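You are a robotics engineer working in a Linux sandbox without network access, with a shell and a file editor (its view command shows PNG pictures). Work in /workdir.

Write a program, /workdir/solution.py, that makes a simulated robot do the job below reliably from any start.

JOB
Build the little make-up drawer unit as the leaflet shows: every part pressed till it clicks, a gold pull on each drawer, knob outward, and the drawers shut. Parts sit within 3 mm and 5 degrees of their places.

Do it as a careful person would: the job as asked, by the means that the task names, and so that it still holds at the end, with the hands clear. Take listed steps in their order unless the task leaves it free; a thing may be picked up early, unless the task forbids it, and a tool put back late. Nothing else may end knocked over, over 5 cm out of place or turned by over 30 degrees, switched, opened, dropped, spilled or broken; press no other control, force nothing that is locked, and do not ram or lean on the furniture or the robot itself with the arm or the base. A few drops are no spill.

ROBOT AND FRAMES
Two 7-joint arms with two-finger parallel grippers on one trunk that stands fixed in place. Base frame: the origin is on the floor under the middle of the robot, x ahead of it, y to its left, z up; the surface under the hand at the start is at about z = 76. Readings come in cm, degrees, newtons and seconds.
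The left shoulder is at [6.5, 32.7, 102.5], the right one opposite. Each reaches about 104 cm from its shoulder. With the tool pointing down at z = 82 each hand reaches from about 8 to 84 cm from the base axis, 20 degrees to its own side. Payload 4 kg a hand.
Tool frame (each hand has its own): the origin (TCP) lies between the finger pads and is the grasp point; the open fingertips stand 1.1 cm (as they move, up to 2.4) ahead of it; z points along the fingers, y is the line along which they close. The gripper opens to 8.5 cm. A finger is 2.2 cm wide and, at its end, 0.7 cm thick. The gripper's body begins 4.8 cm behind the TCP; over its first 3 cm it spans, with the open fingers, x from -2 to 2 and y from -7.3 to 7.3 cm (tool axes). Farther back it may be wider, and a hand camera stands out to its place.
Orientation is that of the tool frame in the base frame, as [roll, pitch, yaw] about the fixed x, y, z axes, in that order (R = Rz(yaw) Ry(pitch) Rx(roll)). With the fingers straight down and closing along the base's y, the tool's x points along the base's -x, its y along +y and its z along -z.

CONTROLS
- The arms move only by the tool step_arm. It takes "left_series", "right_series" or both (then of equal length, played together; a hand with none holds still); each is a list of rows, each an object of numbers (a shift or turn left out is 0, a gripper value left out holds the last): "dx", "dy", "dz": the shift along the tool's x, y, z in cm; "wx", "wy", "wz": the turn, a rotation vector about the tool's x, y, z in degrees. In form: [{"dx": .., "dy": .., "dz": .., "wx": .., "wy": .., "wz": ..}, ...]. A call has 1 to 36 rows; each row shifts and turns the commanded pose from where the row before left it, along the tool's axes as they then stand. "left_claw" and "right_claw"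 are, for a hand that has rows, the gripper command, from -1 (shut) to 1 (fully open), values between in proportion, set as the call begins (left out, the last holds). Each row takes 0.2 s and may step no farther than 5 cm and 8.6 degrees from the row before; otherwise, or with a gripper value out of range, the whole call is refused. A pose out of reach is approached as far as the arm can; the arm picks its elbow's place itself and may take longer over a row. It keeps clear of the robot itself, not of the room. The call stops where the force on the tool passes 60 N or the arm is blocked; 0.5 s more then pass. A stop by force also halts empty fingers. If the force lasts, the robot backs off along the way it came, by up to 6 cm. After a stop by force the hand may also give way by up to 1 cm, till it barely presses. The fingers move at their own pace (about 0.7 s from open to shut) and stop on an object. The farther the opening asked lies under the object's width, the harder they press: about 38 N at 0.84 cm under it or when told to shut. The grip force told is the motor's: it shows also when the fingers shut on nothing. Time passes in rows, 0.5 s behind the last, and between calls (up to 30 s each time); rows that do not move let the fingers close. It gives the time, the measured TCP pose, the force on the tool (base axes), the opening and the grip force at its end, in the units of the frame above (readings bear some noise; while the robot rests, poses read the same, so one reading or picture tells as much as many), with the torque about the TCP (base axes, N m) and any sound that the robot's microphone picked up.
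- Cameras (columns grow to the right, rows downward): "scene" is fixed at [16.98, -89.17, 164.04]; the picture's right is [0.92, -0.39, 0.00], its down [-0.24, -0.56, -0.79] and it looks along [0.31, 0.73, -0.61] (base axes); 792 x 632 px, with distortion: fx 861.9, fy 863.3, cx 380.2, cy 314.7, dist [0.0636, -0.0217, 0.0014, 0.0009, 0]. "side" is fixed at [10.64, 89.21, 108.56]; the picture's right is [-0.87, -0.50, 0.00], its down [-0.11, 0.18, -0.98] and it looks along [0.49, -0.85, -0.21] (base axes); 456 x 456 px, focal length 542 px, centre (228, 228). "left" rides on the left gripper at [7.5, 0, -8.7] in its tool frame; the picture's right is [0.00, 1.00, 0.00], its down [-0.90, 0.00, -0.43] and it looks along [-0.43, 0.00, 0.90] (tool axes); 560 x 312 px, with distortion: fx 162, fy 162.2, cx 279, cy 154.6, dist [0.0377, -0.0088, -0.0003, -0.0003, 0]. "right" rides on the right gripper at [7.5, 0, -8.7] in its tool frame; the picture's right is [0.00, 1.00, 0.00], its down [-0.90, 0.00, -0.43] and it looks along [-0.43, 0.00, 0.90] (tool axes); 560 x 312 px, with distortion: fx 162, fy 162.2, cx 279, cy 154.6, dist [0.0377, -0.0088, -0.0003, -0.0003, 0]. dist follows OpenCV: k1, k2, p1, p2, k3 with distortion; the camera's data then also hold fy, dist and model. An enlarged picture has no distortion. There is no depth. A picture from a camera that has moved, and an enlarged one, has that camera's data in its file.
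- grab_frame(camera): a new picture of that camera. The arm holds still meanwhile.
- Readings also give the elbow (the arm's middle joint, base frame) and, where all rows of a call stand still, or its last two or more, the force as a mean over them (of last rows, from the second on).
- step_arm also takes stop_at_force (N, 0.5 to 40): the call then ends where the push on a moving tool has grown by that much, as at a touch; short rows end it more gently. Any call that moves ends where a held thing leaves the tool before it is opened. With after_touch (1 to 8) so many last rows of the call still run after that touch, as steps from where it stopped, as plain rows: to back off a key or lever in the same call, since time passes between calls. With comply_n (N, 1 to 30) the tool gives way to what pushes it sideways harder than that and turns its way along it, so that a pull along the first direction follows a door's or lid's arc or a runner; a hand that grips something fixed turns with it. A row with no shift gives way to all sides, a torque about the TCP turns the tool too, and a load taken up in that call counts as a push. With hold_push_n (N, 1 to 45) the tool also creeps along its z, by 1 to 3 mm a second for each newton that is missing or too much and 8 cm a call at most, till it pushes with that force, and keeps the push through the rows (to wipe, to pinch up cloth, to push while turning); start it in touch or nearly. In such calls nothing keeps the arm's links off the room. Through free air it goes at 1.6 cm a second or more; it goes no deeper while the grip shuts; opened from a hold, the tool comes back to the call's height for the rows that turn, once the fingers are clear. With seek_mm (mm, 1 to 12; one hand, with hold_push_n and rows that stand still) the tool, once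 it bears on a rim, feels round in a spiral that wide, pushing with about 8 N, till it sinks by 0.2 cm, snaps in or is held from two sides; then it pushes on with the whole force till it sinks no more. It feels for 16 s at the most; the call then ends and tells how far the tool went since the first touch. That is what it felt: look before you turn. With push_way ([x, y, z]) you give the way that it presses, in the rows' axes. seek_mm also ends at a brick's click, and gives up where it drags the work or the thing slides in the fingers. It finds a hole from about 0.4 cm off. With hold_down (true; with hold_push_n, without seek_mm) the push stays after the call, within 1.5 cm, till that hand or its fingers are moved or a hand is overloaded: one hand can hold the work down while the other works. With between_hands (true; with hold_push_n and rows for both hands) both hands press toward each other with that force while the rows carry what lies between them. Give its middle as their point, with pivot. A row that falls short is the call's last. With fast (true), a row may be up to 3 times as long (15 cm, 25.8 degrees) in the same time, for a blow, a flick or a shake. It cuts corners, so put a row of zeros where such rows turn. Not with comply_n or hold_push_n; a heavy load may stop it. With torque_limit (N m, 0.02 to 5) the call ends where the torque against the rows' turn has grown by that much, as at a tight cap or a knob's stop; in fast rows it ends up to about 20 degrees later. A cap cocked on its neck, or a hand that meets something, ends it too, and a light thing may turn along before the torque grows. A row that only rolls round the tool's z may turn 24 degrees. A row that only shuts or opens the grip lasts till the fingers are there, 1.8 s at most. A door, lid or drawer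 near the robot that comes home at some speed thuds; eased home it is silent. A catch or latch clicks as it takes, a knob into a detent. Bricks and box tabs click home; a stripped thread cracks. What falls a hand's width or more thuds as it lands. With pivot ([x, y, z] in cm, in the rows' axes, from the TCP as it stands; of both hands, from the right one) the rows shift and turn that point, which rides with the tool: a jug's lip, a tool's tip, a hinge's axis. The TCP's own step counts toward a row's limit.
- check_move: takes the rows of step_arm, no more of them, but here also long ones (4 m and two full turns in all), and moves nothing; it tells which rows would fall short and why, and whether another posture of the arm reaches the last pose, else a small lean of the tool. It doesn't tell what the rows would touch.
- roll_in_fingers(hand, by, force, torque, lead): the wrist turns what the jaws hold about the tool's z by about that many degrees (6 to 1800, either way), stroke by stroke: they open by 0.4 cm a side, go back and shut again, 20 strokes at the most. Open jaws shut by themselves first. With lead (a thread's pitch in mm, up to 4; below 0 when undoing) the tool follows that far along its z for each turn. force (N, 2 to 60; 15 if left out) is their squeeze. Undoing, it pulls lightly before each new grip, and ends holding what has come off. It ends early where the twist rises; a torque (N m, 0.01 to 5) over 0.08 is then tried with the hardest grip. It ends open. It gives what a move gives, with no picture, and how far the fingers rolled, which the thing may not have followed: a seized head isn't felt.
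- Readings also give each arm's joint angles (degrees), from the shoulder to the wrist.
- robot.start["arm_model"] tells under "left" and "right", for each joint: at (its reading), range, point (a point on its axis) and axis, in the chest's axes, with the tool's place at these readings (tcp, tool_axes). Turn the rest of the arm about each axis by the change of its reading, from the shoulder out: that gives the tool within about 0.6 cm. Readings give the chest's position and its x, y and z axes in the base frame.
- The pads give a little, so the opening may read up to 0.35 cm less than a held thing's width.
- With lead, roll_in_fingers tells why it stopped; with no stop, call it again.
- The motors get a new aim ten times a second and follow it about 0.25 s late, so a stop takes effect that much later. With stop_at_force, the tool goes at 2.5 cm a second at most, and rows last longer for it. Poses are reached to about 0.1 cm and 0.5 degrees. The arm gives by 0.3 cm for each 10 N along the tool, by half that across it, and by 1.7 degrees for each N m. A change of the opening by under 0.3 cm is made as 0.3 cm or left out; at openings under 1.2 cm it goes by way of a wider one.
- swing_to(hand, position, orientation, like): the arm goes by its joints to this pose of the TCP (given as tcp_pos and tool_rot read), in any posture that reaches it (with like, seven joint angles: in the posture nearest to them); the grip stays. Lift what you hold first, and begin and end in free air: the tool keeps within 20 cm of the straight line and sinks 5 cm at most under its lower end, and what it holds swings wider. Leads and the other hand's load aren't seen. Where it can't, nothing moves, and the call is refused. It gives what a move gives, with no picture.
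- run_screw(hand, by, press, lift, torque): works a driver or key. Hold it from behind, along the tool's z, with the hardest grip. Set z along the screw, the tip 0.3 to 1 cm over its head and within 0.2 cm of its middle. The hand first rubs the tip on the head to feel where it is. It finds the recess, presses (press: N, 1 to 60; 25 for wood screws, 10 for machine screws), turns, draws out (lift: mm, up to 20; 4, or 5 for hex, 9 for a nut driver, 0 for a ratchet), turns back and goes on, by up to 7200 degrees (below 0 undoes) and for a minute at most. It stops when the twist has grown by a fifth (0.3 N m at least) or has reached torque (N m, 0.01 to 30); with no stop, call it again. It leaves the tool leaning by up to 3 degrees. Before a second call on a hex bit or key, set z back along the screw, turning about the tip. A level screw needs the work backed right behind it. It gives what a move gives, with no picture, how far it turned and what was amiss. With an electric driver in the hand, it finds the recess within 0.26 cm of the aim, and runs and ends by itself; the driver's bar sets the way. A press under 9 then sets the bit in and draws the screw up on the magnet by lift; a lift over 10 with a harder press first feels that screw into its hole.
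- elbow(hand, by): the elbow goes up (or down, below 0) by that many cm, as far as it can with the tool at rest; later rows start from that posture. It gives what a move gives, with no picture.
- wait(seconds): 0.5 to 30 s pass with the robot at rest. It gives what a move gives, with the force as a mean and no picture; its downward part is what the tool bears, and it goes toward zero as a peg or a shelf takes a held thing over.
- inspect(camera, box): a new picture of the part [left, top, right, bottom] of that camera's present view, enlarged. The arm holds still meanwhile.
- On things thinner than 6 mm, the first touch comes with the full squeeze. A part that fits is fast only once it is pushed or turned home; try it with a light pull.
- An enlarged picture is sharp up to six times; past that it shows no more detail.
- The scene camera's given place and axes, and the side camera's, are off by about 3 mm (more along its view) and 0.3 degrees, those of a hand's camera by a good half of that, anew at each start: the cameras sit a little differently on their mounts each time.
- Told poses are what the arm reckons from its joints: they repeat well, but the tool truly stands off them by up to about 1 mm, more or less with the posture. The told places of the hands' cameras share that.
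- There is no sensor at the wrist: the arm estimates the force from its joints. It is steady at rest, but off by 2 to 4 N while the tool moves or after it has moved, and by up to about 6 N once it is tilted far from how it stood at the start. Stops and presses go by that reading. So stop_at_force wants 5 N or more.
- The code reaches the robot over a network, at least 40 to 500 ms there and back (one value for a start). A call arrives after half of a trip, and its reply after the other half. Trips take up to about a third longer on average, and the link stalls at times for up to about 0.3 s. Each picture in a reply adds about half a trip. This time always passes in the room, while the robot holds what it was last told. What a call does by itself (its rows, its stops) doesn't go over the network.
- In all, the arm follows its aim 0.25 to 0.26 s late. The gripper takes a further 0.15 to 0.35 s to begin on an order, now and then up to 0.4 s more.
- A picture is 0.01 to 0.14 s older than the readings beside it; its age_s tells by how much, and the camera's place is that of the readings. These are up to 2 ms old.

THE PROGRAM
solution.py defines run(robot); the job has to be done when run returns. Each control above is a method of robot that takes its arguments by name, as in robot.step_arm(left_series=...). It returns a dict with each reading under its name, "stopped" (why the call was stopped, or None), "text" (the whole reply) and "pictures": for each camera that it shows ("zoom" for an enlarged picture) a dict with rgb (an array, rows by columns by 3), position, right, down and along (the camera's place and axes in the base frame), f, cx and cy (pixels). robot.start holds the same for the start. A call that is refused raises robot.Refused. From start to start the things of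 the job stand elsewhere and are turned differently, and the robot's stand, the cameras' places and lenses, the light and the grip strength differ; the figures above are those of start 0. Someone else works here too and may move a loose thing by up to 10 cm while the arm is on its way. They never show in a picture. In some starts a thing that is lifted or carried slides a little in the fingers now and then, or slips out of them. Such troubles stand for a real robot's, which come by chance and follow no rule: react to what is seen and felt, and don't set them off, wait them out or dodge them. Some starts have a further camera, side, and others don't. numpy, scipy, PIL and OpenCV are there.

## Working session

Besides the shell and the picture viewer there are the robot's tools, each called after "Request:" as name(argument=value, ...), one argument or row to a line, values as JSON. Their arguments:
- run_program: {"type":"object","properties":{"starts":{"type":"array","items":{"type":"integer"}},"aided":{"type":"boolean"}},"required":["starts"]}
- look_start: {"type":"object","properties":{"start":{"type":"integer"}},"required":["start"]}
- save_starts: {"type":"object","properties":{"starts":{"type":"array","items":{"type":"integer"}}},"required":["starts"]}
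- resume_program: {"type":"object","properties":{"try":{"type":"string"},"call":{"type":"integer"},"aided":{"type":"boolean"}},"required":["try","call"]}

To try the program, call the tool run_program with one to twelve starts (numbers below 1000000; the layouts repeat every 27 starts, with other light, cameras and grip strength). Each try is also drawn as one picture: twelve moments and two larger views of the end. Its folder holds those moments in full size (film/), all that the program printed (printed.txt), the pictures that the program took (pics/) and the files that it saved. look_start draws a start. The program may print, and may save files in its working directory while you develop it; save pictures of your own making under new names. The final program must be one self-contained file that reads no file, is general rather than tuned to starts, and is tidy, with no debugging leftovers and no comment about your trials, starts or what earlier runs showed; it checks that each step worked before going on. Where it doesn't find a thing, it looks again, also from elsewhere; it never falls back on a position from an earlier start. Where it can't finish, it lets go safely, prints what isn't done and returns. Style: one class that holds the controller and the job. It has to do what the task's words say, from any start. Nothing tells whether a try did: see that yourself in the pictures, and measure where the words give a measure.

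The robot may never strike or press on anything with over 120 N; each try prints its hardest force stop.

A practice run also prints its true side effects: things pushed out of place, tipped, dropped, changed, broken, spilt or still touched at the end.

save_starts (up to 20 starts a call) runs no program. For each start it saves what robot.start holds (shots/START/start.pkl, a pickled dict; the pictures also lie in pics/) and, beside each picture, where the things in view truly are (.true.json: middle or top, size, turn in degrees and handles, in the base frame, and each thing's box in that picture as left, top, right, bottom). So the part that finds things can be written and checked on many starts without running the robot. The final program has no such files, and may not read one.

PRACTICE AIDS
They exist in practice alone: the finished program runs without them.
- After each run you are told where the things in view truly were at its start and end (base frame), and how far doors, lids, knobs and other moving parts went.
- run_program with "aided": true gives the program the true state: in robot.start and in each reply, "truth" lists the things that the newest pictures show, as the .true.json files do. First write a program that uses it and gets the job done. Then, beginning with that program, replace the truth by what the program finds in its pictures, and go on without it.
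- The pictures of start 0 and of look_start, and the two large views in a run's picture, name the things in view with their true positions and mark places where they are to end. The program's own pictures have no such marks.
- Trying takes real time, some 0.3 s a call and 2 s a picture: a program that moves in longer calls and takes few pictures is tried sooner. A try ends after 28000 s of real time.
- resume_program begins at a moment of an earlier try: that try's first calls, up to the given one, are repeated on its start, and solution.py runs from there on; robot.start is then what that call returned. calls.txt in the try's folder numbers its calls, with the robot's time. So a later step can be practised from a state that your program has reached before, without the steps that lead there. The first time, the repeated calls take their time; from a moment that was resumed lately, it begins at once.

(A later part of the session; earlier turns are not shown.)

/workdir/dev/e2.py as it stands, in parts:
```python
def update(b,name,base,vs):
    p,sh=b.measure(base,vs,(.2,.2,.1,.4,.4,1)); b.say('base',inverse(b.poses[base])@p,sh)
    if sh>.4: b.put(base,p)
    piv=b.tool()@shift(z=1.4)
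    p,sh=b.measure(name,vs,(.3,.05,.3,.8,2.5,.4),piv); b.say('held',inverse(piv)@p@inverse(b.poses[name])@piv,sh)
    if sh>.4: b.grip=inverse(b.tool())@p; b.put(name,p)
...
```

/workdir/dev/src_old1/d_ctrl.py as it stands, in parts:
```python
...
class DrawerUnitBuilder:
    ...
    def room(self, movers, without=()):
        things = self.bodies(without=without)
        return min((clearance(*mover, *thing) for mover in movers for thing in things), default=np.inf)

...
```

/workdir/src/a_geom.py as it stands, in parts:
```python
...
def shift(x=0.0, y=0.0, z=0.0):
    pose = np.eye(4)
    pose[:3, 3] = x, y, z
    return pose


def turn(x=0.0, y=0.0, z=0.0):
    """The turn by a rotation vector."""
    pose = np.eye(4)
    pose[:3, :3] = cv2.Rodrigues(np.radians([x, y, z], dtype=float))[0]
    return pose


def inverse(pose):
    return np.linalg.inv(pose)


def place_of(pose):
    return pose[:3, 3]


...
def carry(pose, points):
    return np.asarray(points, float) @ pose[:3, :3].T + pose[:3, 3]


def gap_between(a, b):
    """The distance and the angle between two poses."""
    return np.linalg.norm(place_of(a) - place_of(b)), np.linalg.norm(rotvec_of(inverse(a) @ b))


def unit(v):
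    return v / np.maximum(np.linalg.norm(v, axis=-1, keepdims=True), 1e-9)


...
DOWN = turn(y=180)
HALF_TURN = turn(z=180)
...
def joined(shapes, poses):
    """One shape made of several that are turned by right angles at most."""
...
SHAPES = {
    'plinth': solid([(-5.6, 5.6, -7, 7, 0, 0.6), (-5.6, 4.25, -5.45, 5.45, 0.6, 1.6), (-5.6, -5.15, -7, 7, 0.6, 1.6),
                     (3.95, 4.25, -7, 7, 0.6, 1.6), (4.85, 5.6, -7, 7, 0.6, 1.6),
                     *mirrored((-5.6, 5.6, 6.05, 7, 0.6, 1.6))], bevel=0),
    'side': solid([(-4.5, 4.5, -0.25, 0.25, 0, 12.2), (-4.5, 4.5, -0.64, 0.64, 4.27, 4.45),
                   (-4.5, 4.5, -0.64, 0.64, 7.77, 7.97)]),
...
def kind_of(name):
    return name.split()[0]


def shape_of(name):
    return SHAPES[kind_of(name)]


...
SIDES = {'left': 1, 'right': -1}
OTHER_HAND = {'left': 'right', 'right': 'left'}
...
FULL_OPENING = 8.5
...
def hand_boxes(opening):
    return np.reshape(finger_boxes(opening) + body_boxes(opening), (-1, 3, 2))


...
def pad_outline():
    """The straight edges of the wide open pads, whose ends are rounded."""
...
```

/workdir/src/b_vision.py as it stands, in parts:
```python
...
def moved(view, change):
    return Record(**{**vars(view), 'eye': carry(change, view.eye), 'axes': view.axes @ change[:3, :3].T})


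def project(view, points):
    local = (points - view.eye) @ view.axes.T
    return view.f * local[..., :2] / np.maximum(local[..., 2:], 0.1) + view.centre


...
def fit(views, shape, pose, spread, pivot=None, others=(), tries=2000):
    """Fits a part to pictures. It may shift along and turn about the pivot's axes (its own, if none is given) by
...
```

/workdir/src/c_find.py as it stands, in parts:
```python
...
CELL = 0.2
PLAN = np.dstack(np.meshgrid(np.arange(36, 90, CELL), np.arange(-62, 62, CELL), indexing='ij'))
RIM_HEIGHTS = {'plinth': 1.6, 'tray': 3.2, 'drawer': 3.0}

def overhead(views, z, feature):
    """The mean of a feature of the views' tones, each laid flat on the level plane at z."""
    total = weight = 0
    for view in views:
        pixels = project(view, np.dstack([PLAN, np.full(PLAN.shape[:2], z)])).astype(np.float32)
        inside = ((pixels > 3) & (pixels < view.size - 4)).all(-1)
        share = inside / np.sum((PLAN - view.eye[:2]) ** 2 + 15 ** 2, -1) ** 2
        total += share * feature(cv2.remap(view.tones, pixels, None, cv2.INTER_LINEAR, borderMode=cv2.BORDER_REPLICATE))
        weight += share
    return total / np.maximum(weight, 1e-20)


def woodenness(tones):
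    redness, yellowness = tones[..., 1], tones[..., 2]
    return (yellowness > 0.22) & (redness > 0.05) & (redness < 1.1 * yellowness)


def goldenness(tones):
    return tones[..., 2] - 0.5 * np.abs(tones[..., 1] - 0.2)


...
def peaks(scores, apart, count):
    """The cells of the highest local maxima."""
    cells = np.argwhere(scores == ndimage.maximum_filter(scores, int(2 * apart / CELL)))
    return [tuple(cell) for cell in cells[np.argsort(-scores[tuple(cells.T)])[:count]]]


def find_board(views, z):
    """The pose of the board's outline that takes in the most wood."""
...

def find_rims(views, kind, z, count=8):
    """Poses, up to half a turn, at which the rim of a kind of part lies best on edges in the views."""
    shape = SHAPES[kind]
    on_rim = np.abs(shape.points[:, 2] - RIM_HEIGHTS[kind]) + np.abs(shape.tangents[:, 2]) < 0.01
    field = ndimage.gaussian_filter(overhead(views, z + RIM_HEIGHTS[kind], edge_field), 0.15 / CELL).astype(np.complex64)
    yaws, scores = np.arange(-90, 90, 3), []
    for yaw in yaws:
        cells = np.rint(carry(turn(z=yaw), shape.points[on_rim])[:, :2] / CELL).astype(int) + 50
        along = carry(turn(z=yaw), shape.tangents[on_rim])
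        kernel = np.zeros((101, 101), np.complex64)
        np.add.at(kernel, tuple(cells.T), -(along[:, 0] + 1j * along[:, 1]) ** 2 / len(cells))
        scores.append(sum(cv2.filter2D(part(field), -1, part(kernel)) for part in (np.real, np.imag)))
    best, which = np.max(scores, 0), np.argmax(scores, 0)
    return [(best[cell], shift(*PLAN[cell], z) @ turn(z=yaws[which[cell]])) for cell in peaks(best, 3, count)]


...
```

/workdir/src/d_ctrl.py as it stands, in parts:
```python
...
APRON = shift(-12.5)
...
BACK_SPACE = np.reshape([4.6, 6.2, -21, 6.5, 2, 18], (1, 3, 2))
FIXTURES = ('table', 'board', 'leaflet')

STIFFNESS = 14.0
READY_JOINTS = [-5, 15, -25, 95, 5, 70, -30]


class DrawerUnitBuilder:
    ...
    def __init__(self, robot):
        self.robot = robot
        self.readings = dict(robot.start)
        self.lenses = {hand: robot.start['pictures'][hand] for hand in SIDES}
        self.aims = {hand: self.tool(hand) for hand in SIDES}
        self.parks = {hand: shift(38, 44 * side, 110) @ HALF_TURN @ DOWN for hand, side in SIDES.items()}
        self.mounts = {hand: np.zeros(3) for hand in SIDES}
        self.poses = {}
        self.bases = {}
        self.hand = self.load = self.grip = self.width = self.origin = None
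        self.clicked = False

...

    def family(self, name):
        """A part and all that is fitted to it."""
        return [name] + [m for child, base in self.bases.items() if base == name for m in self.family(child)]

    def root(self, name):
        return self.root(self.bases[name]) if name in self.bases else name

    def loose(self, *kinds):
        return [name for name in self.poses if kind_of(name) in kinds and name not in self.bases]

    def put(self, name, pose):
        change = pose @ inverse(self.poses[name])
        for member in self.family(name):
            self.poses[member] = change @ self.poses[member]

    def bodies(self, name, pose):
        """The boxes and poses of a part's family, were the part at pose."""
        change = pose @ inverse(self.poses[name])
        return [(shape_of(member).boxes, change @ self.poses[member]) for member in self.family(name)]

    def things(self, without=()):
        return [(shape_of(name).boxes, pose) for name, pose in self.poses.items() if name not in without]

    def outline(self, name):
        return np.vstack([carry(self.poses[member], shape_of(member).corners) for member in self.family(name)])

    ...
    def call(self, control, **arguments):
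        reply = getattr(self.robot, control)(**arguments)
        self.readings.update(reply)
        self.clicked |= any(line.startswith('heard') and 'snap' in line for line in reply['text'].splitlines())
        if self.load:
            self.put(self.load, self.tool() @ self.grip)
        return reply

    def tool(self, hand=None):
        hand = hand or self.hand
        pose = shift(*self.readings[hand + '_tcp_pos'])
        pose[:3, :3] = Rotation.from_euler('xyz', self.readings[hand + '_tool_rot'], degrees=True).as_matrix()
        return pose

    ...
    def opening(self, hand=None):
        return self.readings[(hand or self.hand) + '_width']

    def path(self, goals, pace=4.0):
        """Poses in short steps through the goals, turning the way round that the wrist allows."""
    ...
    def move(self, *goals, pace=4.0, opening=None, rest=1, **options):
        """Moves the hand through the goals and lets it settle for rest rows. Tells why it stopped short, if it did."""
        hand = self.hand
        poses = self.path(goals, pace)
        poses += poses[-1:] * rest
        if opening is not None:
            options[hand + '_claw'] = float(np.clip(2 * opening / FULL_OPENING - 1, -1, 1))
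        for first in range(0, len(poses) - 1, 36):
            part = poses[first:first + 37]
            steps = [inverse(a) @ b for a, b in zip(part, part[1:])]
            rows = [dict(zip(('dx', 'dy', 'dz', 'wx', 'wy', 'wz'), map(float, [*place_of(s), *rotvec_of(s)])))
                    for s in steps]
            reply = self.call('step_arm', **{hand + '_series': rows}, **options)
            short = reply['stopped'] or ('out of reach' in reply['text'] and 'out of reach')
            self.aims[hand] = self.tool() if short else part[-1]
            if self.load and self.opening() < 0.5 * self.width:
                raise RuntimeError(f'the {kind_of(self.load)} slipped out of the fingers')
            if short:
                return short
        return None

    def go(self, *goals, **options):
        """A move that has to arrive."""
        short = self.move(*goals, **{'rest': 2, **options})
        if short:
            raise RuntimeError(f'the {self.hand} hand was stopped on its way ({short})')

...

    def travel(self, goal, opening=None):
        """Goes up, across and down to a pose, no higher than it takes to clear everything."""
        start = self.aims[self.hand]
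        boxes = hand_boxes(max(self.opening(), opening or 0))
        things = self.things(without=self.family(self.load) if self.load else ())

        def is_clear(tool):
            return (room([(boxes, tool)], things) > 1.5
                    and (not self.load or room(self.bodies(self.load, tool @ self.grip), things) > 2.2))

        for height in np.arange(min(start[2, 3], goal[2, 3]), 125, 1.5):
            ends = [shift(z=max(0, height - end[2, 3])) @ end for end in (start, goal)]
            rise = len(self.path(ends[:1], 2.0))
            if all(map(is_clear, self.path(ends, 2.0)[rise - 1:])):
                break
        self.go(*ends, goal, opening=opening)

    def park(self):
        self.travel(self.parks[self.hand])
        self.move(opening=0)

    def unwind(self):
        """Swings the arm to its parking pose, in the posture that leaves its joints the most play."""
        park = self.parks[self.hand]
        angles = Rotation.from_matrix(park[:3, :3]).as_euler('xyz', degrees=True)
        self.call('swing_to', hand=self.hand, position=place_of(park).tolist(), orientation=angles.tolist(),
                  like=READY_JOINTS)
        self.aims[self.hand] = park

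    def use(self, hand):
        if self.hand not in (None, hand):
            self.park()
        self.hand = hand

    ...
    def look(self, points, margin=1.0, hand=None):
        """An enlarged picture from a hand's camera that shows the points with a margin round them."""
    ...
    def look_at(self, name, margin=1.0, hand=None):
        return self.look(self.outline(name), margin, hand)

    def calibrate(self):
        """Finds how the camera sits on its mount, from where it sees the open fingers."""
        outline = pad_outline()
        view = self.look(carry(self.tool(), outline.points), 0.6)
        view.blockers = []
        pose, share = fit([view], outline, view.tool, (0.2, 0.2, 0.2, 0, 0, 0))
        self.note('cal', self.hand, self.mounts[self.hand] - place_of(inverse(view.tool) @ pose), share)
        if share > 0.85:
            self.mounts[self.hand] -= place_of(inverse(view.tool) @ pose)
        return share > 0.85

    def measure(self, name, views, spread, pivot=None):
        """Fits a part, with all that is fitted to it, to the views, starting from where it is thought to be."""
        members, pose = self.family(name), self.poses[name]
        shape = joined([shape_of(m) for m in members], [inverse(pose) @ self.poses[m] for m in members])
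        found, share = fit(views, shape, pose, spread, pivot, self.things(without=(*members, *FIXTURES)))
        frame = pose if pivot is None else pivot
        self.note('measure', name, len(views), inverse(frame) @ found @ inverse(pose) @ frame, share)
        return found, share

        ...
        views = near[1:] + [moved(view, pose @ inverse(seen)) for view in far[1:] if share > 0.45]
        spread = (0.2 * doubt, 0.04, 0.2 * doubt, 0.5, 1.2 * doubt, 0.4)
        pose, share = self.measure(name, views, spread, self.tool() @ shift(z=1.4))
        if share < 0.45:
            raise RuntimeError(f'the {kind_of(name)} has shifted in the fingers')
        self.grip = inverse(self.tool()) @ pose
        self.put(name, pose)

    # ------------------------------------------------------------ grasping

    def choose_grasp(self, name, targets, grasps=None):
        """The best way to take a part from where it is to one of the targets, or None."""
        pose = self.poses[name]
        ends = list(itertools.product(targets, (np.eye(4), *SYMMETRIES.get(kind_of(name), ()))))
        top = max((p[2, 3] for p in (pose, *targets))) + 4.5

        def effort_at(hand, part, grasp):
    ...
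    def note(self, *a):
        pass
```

View /workdir/view/a.png

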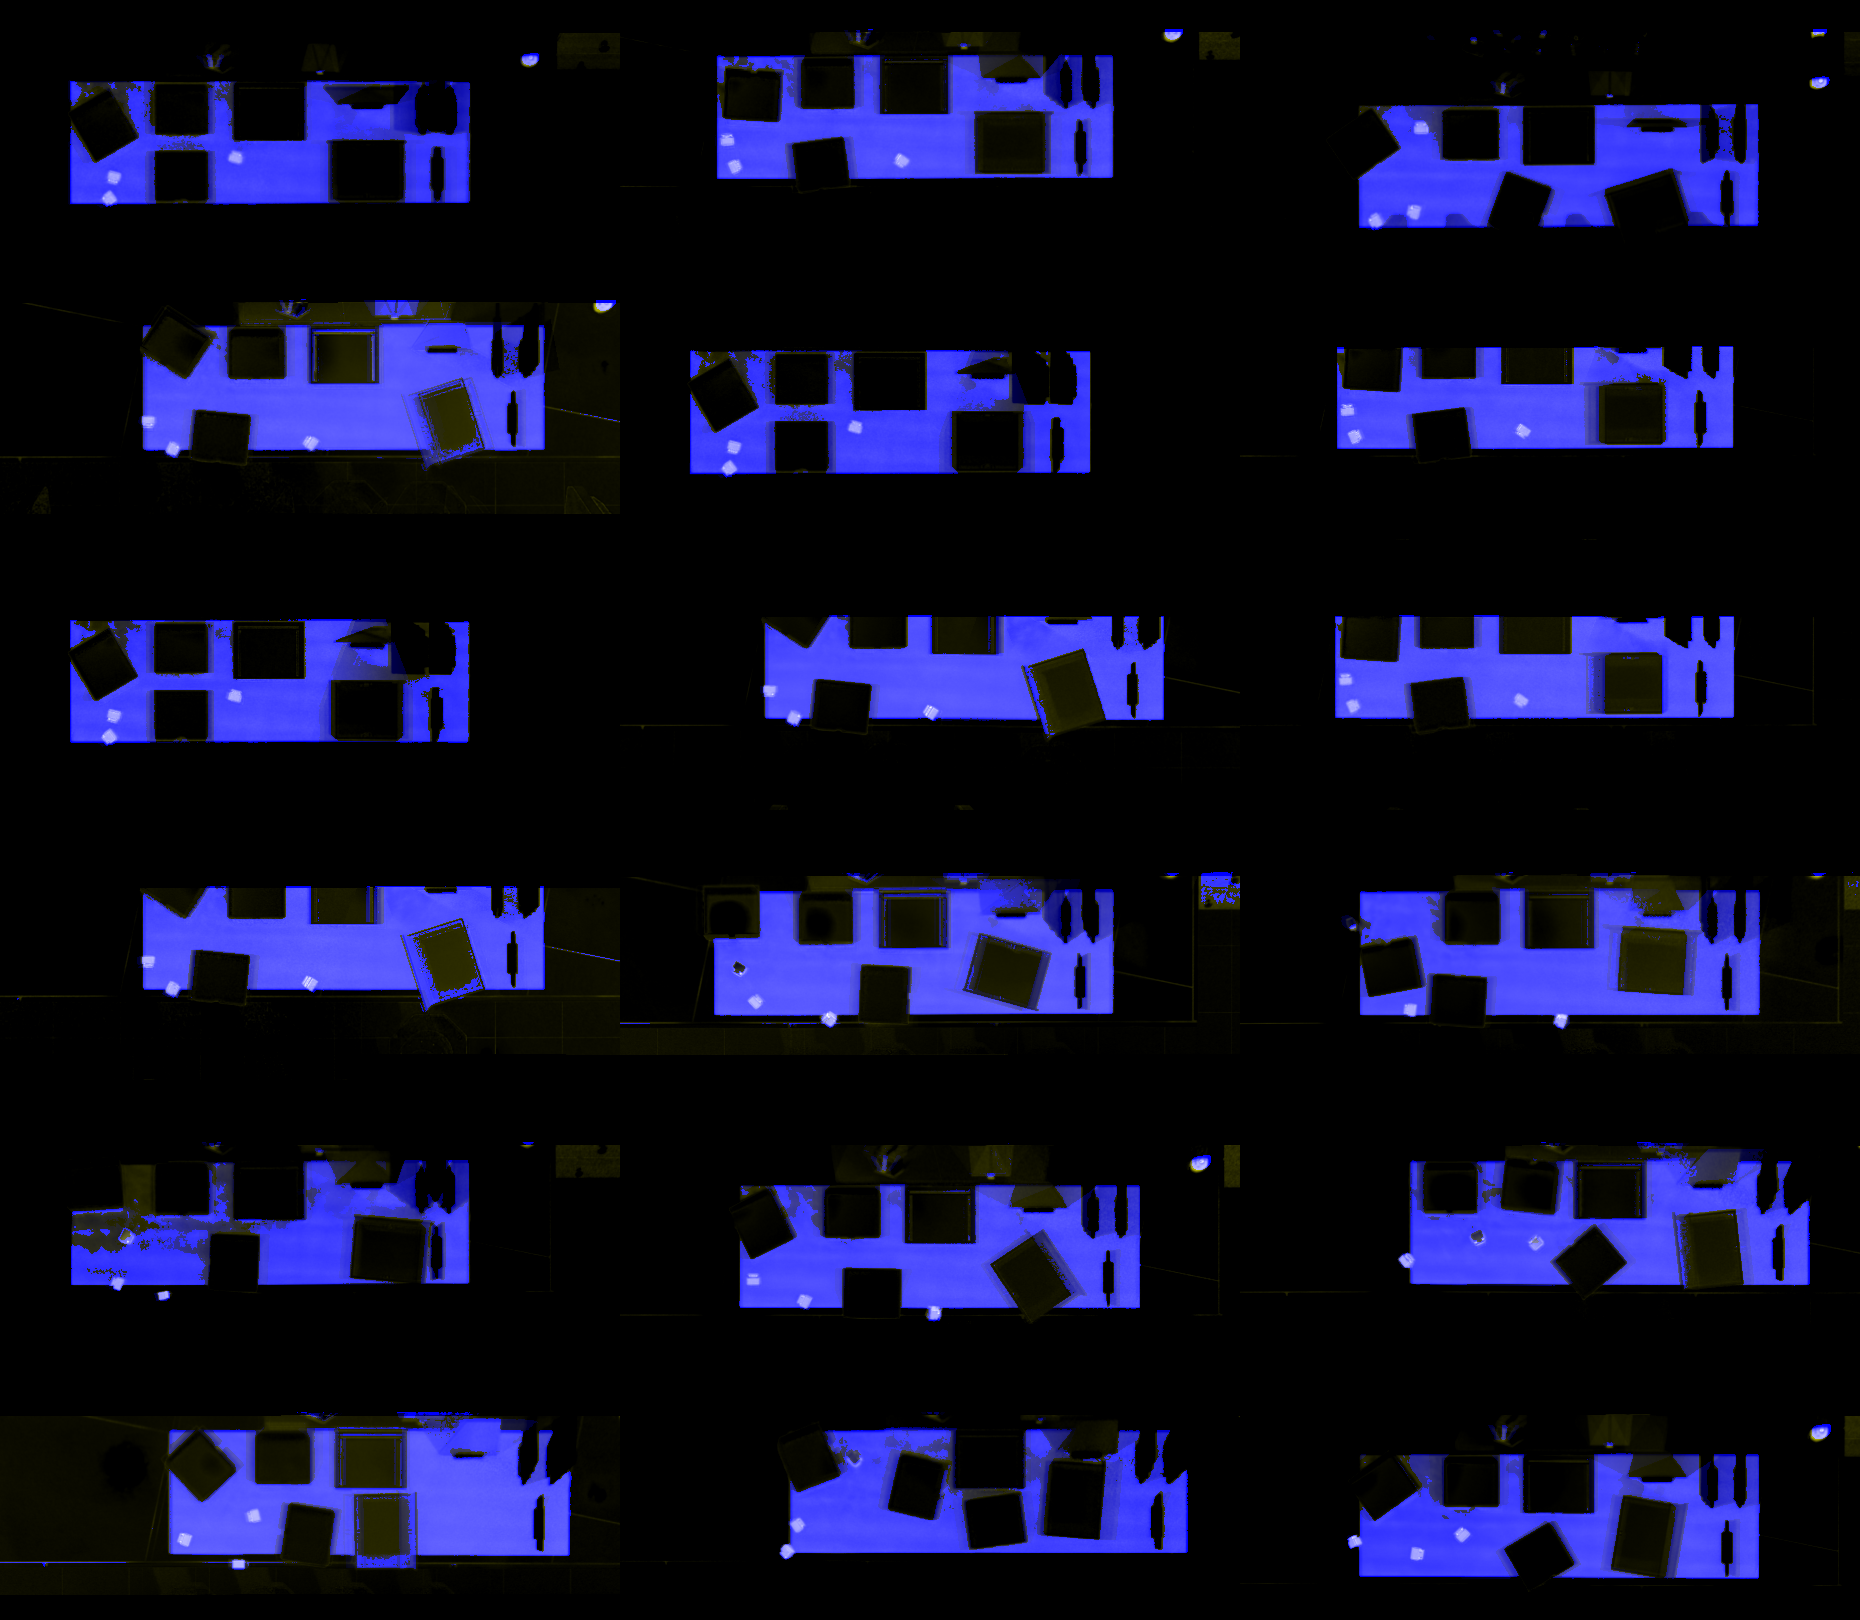

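```bash
cd /workdir && python3 - <<'E'
s=open('src/c_find.py').read()
old=s[s.index('def overhead('):s.index('def woodenness')]
s=s.replace(old,'''def laid_flat(view, z):
    """A view's tones as they lie on the level plane at z, and which cells of that plane the view takes in."""
    pixels = project(view, np.dstack([PLAN, np.full(PLAN.shape[:2], z)])).astype(np.float32)
    return (cv2.remap(view.tones, pixels, None, cv2.INTER_LINEAR, borderMode=cv2.BORDER_REPLICATE),
            ((pixels > 3) & (pixels < view.size - 4)).all(-1))


def overhead(views, z, feature):
    """The mean of a feature of the tones on the plane at z; the view from most nearly above counts most."""
    total = weight = 0
    for view in views:
        tones, inside = laid_flat(view, z)
        share = inside / np.sum((PLAN - view.eye[:2]) ** 2 + 15 ** 2, -1) ** 2
        total, weight = total + share * feature(tones), weight + share
    return total / np.maximum(weight, 1e-20)


''')
old=s[s.index('def find_rims('):]
s=s.replace(old,'''def find_rims(views, kind, z):
    """Poses, up to half a turn, at which the rim of a kind of part lies best on edges in the views."""
    shape = SHAPES[kind]
    on_rim = np.abs(shape.points[:, 2] - RIM_HEIGHTS[kind]) + np.abs(shape.tangents[:, 2]) < 0.01
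    field = ndimage.gaussian_filter(overhead(views, z + RIM_HEIGHTS[kind], edge_field), 0.15 / CELL).astype(np.complex64)
    yaws, scores = np.arange(-90, 90, 3), []
    for yaw in yaws:
        cells = np.rint(carry(turn(z=yaw), shape.points[on_rim])[:, :2] / CELL).astype(int) + 50
        along = carry(turn(z=yaw), shape.tangents[on_rim])
        kernel = np.zeros((101, 101), np.complex64)
        np.add.at(kernel, tuple(cells.T), -(along[:, 0] + 1j * along[:, 1]) ** 2)
        scores.append(sum(cv2.filter2D(part(field), -1, part(kernel)) for part in (np.real, np.imag)))
    best = np.argmax(scores, 0)
    return [shift(*PLAN[cell], z) @ turn(z=yaws[best[cell]]) for cell in peaks(np.max(scores, 0), 3, 14)]


def find_gold(views, z):
    """The places of the most golden spots. A pull may glare in one view, so the best view counts most."""
    maps = [ndimage.gaussian_filter(goldenness(tones) * inside, 0.6 / CELL)
            for tones, inside in (laid_flat(view, z + 0.8) for view in views)]
    scores = np.max(maps, 0) + ndimage.gaussian_filter(overhead(views, z + 0.8, goldenness), 0.6 / CELL) / 2
    return [shift(*PLAN[cell], z + 0.8) for cell in peaks(scores, 1.6, 14)]


def resting_poses(spot, board):
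    """The ways in which a pull may lie at a spot: on any face, on the board, on the table or tipped between them."""
    x, y, _ = carry(inverse(board), place_of(spot))
    inner = SHAPES['board'].bounds[:2, 1] - 1.5
    outward = np.append((x, y) - np.clip((x, y), -inner, inner), 0)
    out = np.linalg.norm(outward)
    grounds = ([shift(x, y)] * int(out < 2.2) + [shift(x, y, -0.9)] * int(out > 2.0)
               + [shift(x, y, -0.25) @ turn(*30 * np.cross((0, 0, 1), unit(outward)))] * int(0.8 < out < 3.2))
    faces = [(0.8, np.eye(4), 360), (1.2, turn(x=90), 360), (1.075, turn(y=90), 180), (1.075, turn(y=-90), 180)]
    return [shift(z=height) @ board @ ground @ turn(z=yaw) @ face
            for ground in grounds for height, face, circle in faces for yaw in range(0, circle, 20)]
''')
open('src/c_find.py','w').write(s)

s=open('src/d_ctrl.py').read()
def rep(a,b,cnt=1):
    global s
    assert s.count(a)>=1,a
    s=s.replace(a,b)
def between(a,b,new):
    global s
    i=s.index(a); j=s.index(b,i); s=s[:i]+new+s[j:]
rep("FIXTURES = ('table', 'board', 'leaflet')\n","""
# The kit's board: how high it lies, and where its racks and the leaflet stand on it.
BOARD_HEIGHT = 76.9
RACKED = {'side 1': shift(6.2, -30.4), 'side 2': shift(6.2, -35.9), 'back': shift(7.8, -19.5),
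          'divider': shift(-6.2, -33.5)}
FIXTURES = {'board': np.eye(4), 'table': shift(z=-0.9), 'leaflet': shift(13.15, 0, -0.9) @ turn(y=28)}
SCATTERED = {'plinth': ['plinth'], 'drawer': ['drawer 1', 'drawer 2', 'drawer 3'], 'tray': ['tray'],
             'pull': ['pull 1', 'pull 2', 'pull 3']}
MOVABLE = ('drawer', 'tray', 'pull')
""")
rep("STIFFNESS = 14.0\n","STIFFNESS = 14.0\nLOOKING = turn(y=-15) @ HALF_TURN @ DOWN\n")
rep("""        self.bases = {}
        self.hand = self.load = self.grip = self.width = self.origin = None
""","""        self.fitted = {}
        self.hand = self.holder = self.load = self.grip = self.subject = self.origin = None
        self.width = 0.0
""")
between("    def family(self, name):","    def bodies(self",'''    def family(self, name):
        """A part and all that is fitted to it."""
        return [name] + [m for child, (base, _) in self.fitted.items() if base == name for m in self.family(child)]

    def root(self, name):
        return self.root(self.fitted[name][0]) if name in self.fitted else name

    def loose(self, *kinds):
        return [name for name in self.poses if kind_of(name) in kinds and name not in self.fitted]

    def put(self, name, pose):
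        self.poses[name] = pose
        for child, (base, seat) in self.fitted.items():
            if base == name:
                self.put(child, pose @ seat)

    def attach(self, name, base, seat):
        self.fitted[name] = base, seat
        self.put(base, self.poses[base])

    def forget(self, name):
        for member in self.family(name):
            self.poses.pop(member, None)

''')
rep("self.put(self.load, self.tool() @ self.grip)\n        return reply","self.put(self.load, self.tool(self.holder) @ self.grip)\n        return reply")
rep("""            if self.load and self.opening() < 0.5 * self.width:
                raise RuntimeError(f'the {kind_of(self.load)} slipped out of the fingers')
""","""            if self.holder == hand and (self.opening() < 0.5 * self.width or 'left the tool' in (short or '')):
                self.subject, self.load, self.holder = self.load, None, None
                raise RuntimeError(f'the {kind_of(self.subject)} slipped out of the fingers')
""")
between("    def travel(self","    def unwind(self",'''    def travel(self, goal, opening=None):
        """Goes up, across and down to a pose, no higher than it takes to clear everything."""
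        start, load = self.aims[self.hand], self.holder == self.hand and self.load
        boxes = hand_boxes(max(self.opening(), opening or 0))
        things = self.things(without=self.family(load) if load else ())

        def is_clear(tool):
            return room([(boxes, tool)], things) > 1.5 and not (load and room(self.bodies(load, tool @ self.grip), things) < 2.2)

        def routes():
            for height in np.arange(min(start[2, 3], goal[2, 3]), 125, 1.5):
                ends = [shift(z=max(0, height - end[2, 3])) @ end for end in (start, goal)]
                rise = len(self.path(ends[:1], 2.0))
                across = self.path(ends, 2.0)[rise - 1:]
                yield ends, across
                middle = across[len(across) // 2]
                aside = min(0, (self.poses['plinth'] @ APRON)[0, 3] - (middle @ self.grip)[0, 3]) if load else 0
                if aside:
                    bent = [ends[0], shift(aside) @ middle, ends[1]]
                    yield bent, self.path(bent, 2.0)[rise - 1:]

        route = next((route for route, poses in routes() if all(map(is_clear, poses))), None)
        if route is None:
            raise RuntimeError(f'the {self.hand} hand finds no free way')
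        self.go(*route, goal, pace=3.0 if load else 4.0, opening=opening)

    def park(self):
        self.travel(self.parks[self.hand], None if self.holder == self.hand else 0)

''')
rep("""        boxes = hand_boxes(max(self.opening(), opening or 0))
        things = self.things(without=self.family(load) if load else ())""","""        boxes = hand_boxes(max(self.opening(), opening or 0))
        things = self.things(without=self.family(load) if load else ())""")
between("    def calibrate(self):","    def measure(self",'''    def calibrate(self, station):
        """Finds how the camera sits on its mount, from where it sees the open fingers before changing backgrounds."""
        outline, views = pad_outline(), []
        for heading in (30, -25, 12):
            self.go(station @ turn(z=heading), opening=FULL_OPENING)
            view = self.look(carry(self.tool(), outline.points), 0.6)
            view.blockers = []
            views.append(moved(view, inverse(view.tool)))
        pose, share = fit(views, outline, np.eye(4), (0.2, 0.2, 0.2, 0, 0, 0))
        self.note('cal', self.hand, -place_of(pose), share)
        if share > 0.7:
            self.mounts[self.hand] = -place_of(pose)

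''')
between("    def measure(self","    # ------------------------------------------------------------ grasping",'''    def measure(self, name, views, spread, pivot=None, tries=2000):
        """Fits a part, with all that is fitted to it, to the views, starting from where it is thought to be."""
        members, pose = self.family(name), self.poses[name]
        shape = joined([shape_of(m) for m in members], [inverse(pose) @ self.poses[m] for m in members])
        found, share = fit(views, shape, pose, spread, pivot, self.things(without=(*members, *FIXTURES)), tries)
        frame = pose if pivot is None else pivot
        if tries >= 2000: self.note('measure', name, len(views), inverse(frame) @ found @ inverse(pose) @ frame, share)
        return found, share

    def correct(self, name, views, spread, pivot=None):
        """Takes over a part's measured pose."""
        pose, share = self.measure(name, views, spread, pivot)
        if share < 0.5:
            self.subject = name
            raise RuntimeError(f'the {kind_of(name)} is not where it was')
        self.put(name, pose)

    def sight(self, base, doubt=1.0, covered=False):
        """Measures the held part and its base with both hands' cameras; a covered base keeps its last measure."""
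        name, watcher = self.load, OTHER_HAND[self.hand]
        margin = 0.6 + doubt / 2
        views = [self.look_at(name, margin)]
        if not covered:
            self.correct(base, [self.look_at(base, margin), *views], (0.2 * doubt, 0.2 * doubt, 0.08, 0.3, 0.3, doubt))
        seen, share = self.measure(base, [self.look_at(base, margin, watcher)], (0.25, 0.25, 0.25, 0.25, 0.25, 0.25))
        if share > 0.5:
            views.append(moved(self.look_at(name, margin, watcher), self.poses[base] @ inverse(seen)))
        self.correct(name, views, (0.2 * doubt, 0.04, 0.2 * doubt, 0.5, 1.2 * doubt, 0.4), self.tool() @ shift(z=1.4))
        self.grip = inverse(self.tool()) @ self.poses[name]

    # ------------------------------------------------------------ finding the parts

    def set_up(self):
        """Readies the arms and their cameras, and finds the board."""
        for self.hand in SIDES:
            self.unwind()
        views = []
        for self.hand, side in SIDES.items():
            station = shift(50, 24 * side, 108) @ LOOKING
            self.calibrate(station)
            self.go(station, opening=0)
            views.append(self.look([(38, 24 * side, BOARD_HEIGHT), (82, 24 * side, BOARD_HEIGHT)], 0))
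        board, share = fit(views, SHAPES['board'], find_board(views, BOARD_HEIGHT), (0.4, 0.4, 0.1, 0, 0, 0.5))
        self.note('board', board, share)
        if share < 0.3:
            raise RuntimeError('the board with the kit is not to be seen')
        self.poses.update({name: board @ place for name, place in {**FIXTURES, **RACKED}.items()})
        self.poses.update({'rack ' + name: board @ place @ turn(z=90 * (name == 'back')) for name, place in RACKED.items()})
        for self.hand, side in SIDES.items():
            self.parks[self.hand] = board @ shift(-24, 38 * side, 27) @ turn(z=70 * side) @ HALF_TURN @ DOWN
            self.park()

    def overview(self, variant):
        """Pictures of the whole board from above; each variant takes them from other places."""
        views, board = [], self.poses['board']
        for hand in sorted(SIDES, key=lambda h: h != self.hand):
            self.use(hand)
            for y in SIDES[hand] * np.array([10, 31]) + (0, 7, -7)[variant]:
                self.travel(board @ shift(-9 - 2 * variant, y, 31) @ LOOKING)
                views.append(self.look(carry(board, [(-19, y, 0), (19, y, 0)]), 0))
        return views

    def close_views(self, spot, radius, variant):
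        """Two pictures of a spot from nearby."""
        x, y, _ = place_of(spot)
        self.use(OTHER_HAND[self.holder] if self.holder else 'left' if y > self.poses['board'][1, 3] - 8 else 'right')
        views = []
        for way in sorted((-1, 1), key=lambda w: w * (self.tool()[1, 3] < y) - w * (self.tool()[1, 3] >= y)):
            self.travel(shift(min(x, 76) - 9 + (0, 3, -3)[variant] * way, y + 7 * way, BOARD_HEIGHT + 22) @ LOOKING)
            views.append(self.look([place_of(spot)], radius))
        return views

    def examine(self, names, spot, variant):
        """Looks closely whether one of the named parts lies at a spot, and how. If so, its pose is kept."""
        kind = kind_of(names[0])
        views = self.close_views(spot, 3.2 if kind == 'pull' else 8.5, variant)
        if kind == 'pull':
            starts, spread = resting_poses(spot, self.poses['board']), (0.3, 0.3, 0.2, 4, 4, 6)
        else:
            starts, spread = [spot, spot @ HALF_TURN], (0.3, 0.3, 0.25, 3, 3, 1.5)

        def trial(name, start, tries):
            self.put(name, start)
            pose, share = self.measure(name, views, spread, shift(*place_of(start)), tries)
            self.forget(name)
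            return share + 0.04 * (len(self.family(name)) - 1), name, pose

        rough = [trial(name, start, 500) for name in {len(self.family(n)): n for n in names}.values() for start in starts]
        rough.sort(key=lambda t: -t[0])
        fine = sorted((trial(name, pose, 1500) for _, name, pose in rough[:6]), key=lambda t: -t[0])
        share, name, pose = fine[0]
        self.note('examined', name, spot, pose, share, [round(float(t[0]), 2) for t in fine if gap_between(t[2], pose)[1] > 20])
        if share > 0.66 and room([(shape_of(name).boxes, pose)], self.things(without=FIXTURES)) > -0.4:
            self.put(name, pose)

    def find(self, kind, views, variant):
        """Checks that the loose parts of a kind lie where they were, and looks for those that do not."""
        names = [name for name in SCATTERED[kind] if name not in self.fitted]
        height = self.poses['board'][2, 3]
        spots = find_gold(views, height) if kind == 'pull' else find_rims(views, kind, height)
        for name in filter(self.poses.get_ok, names):
            pass

''')
open('src/d_ctrl.py','w').write(s)
E
```

```text
(no output)
```

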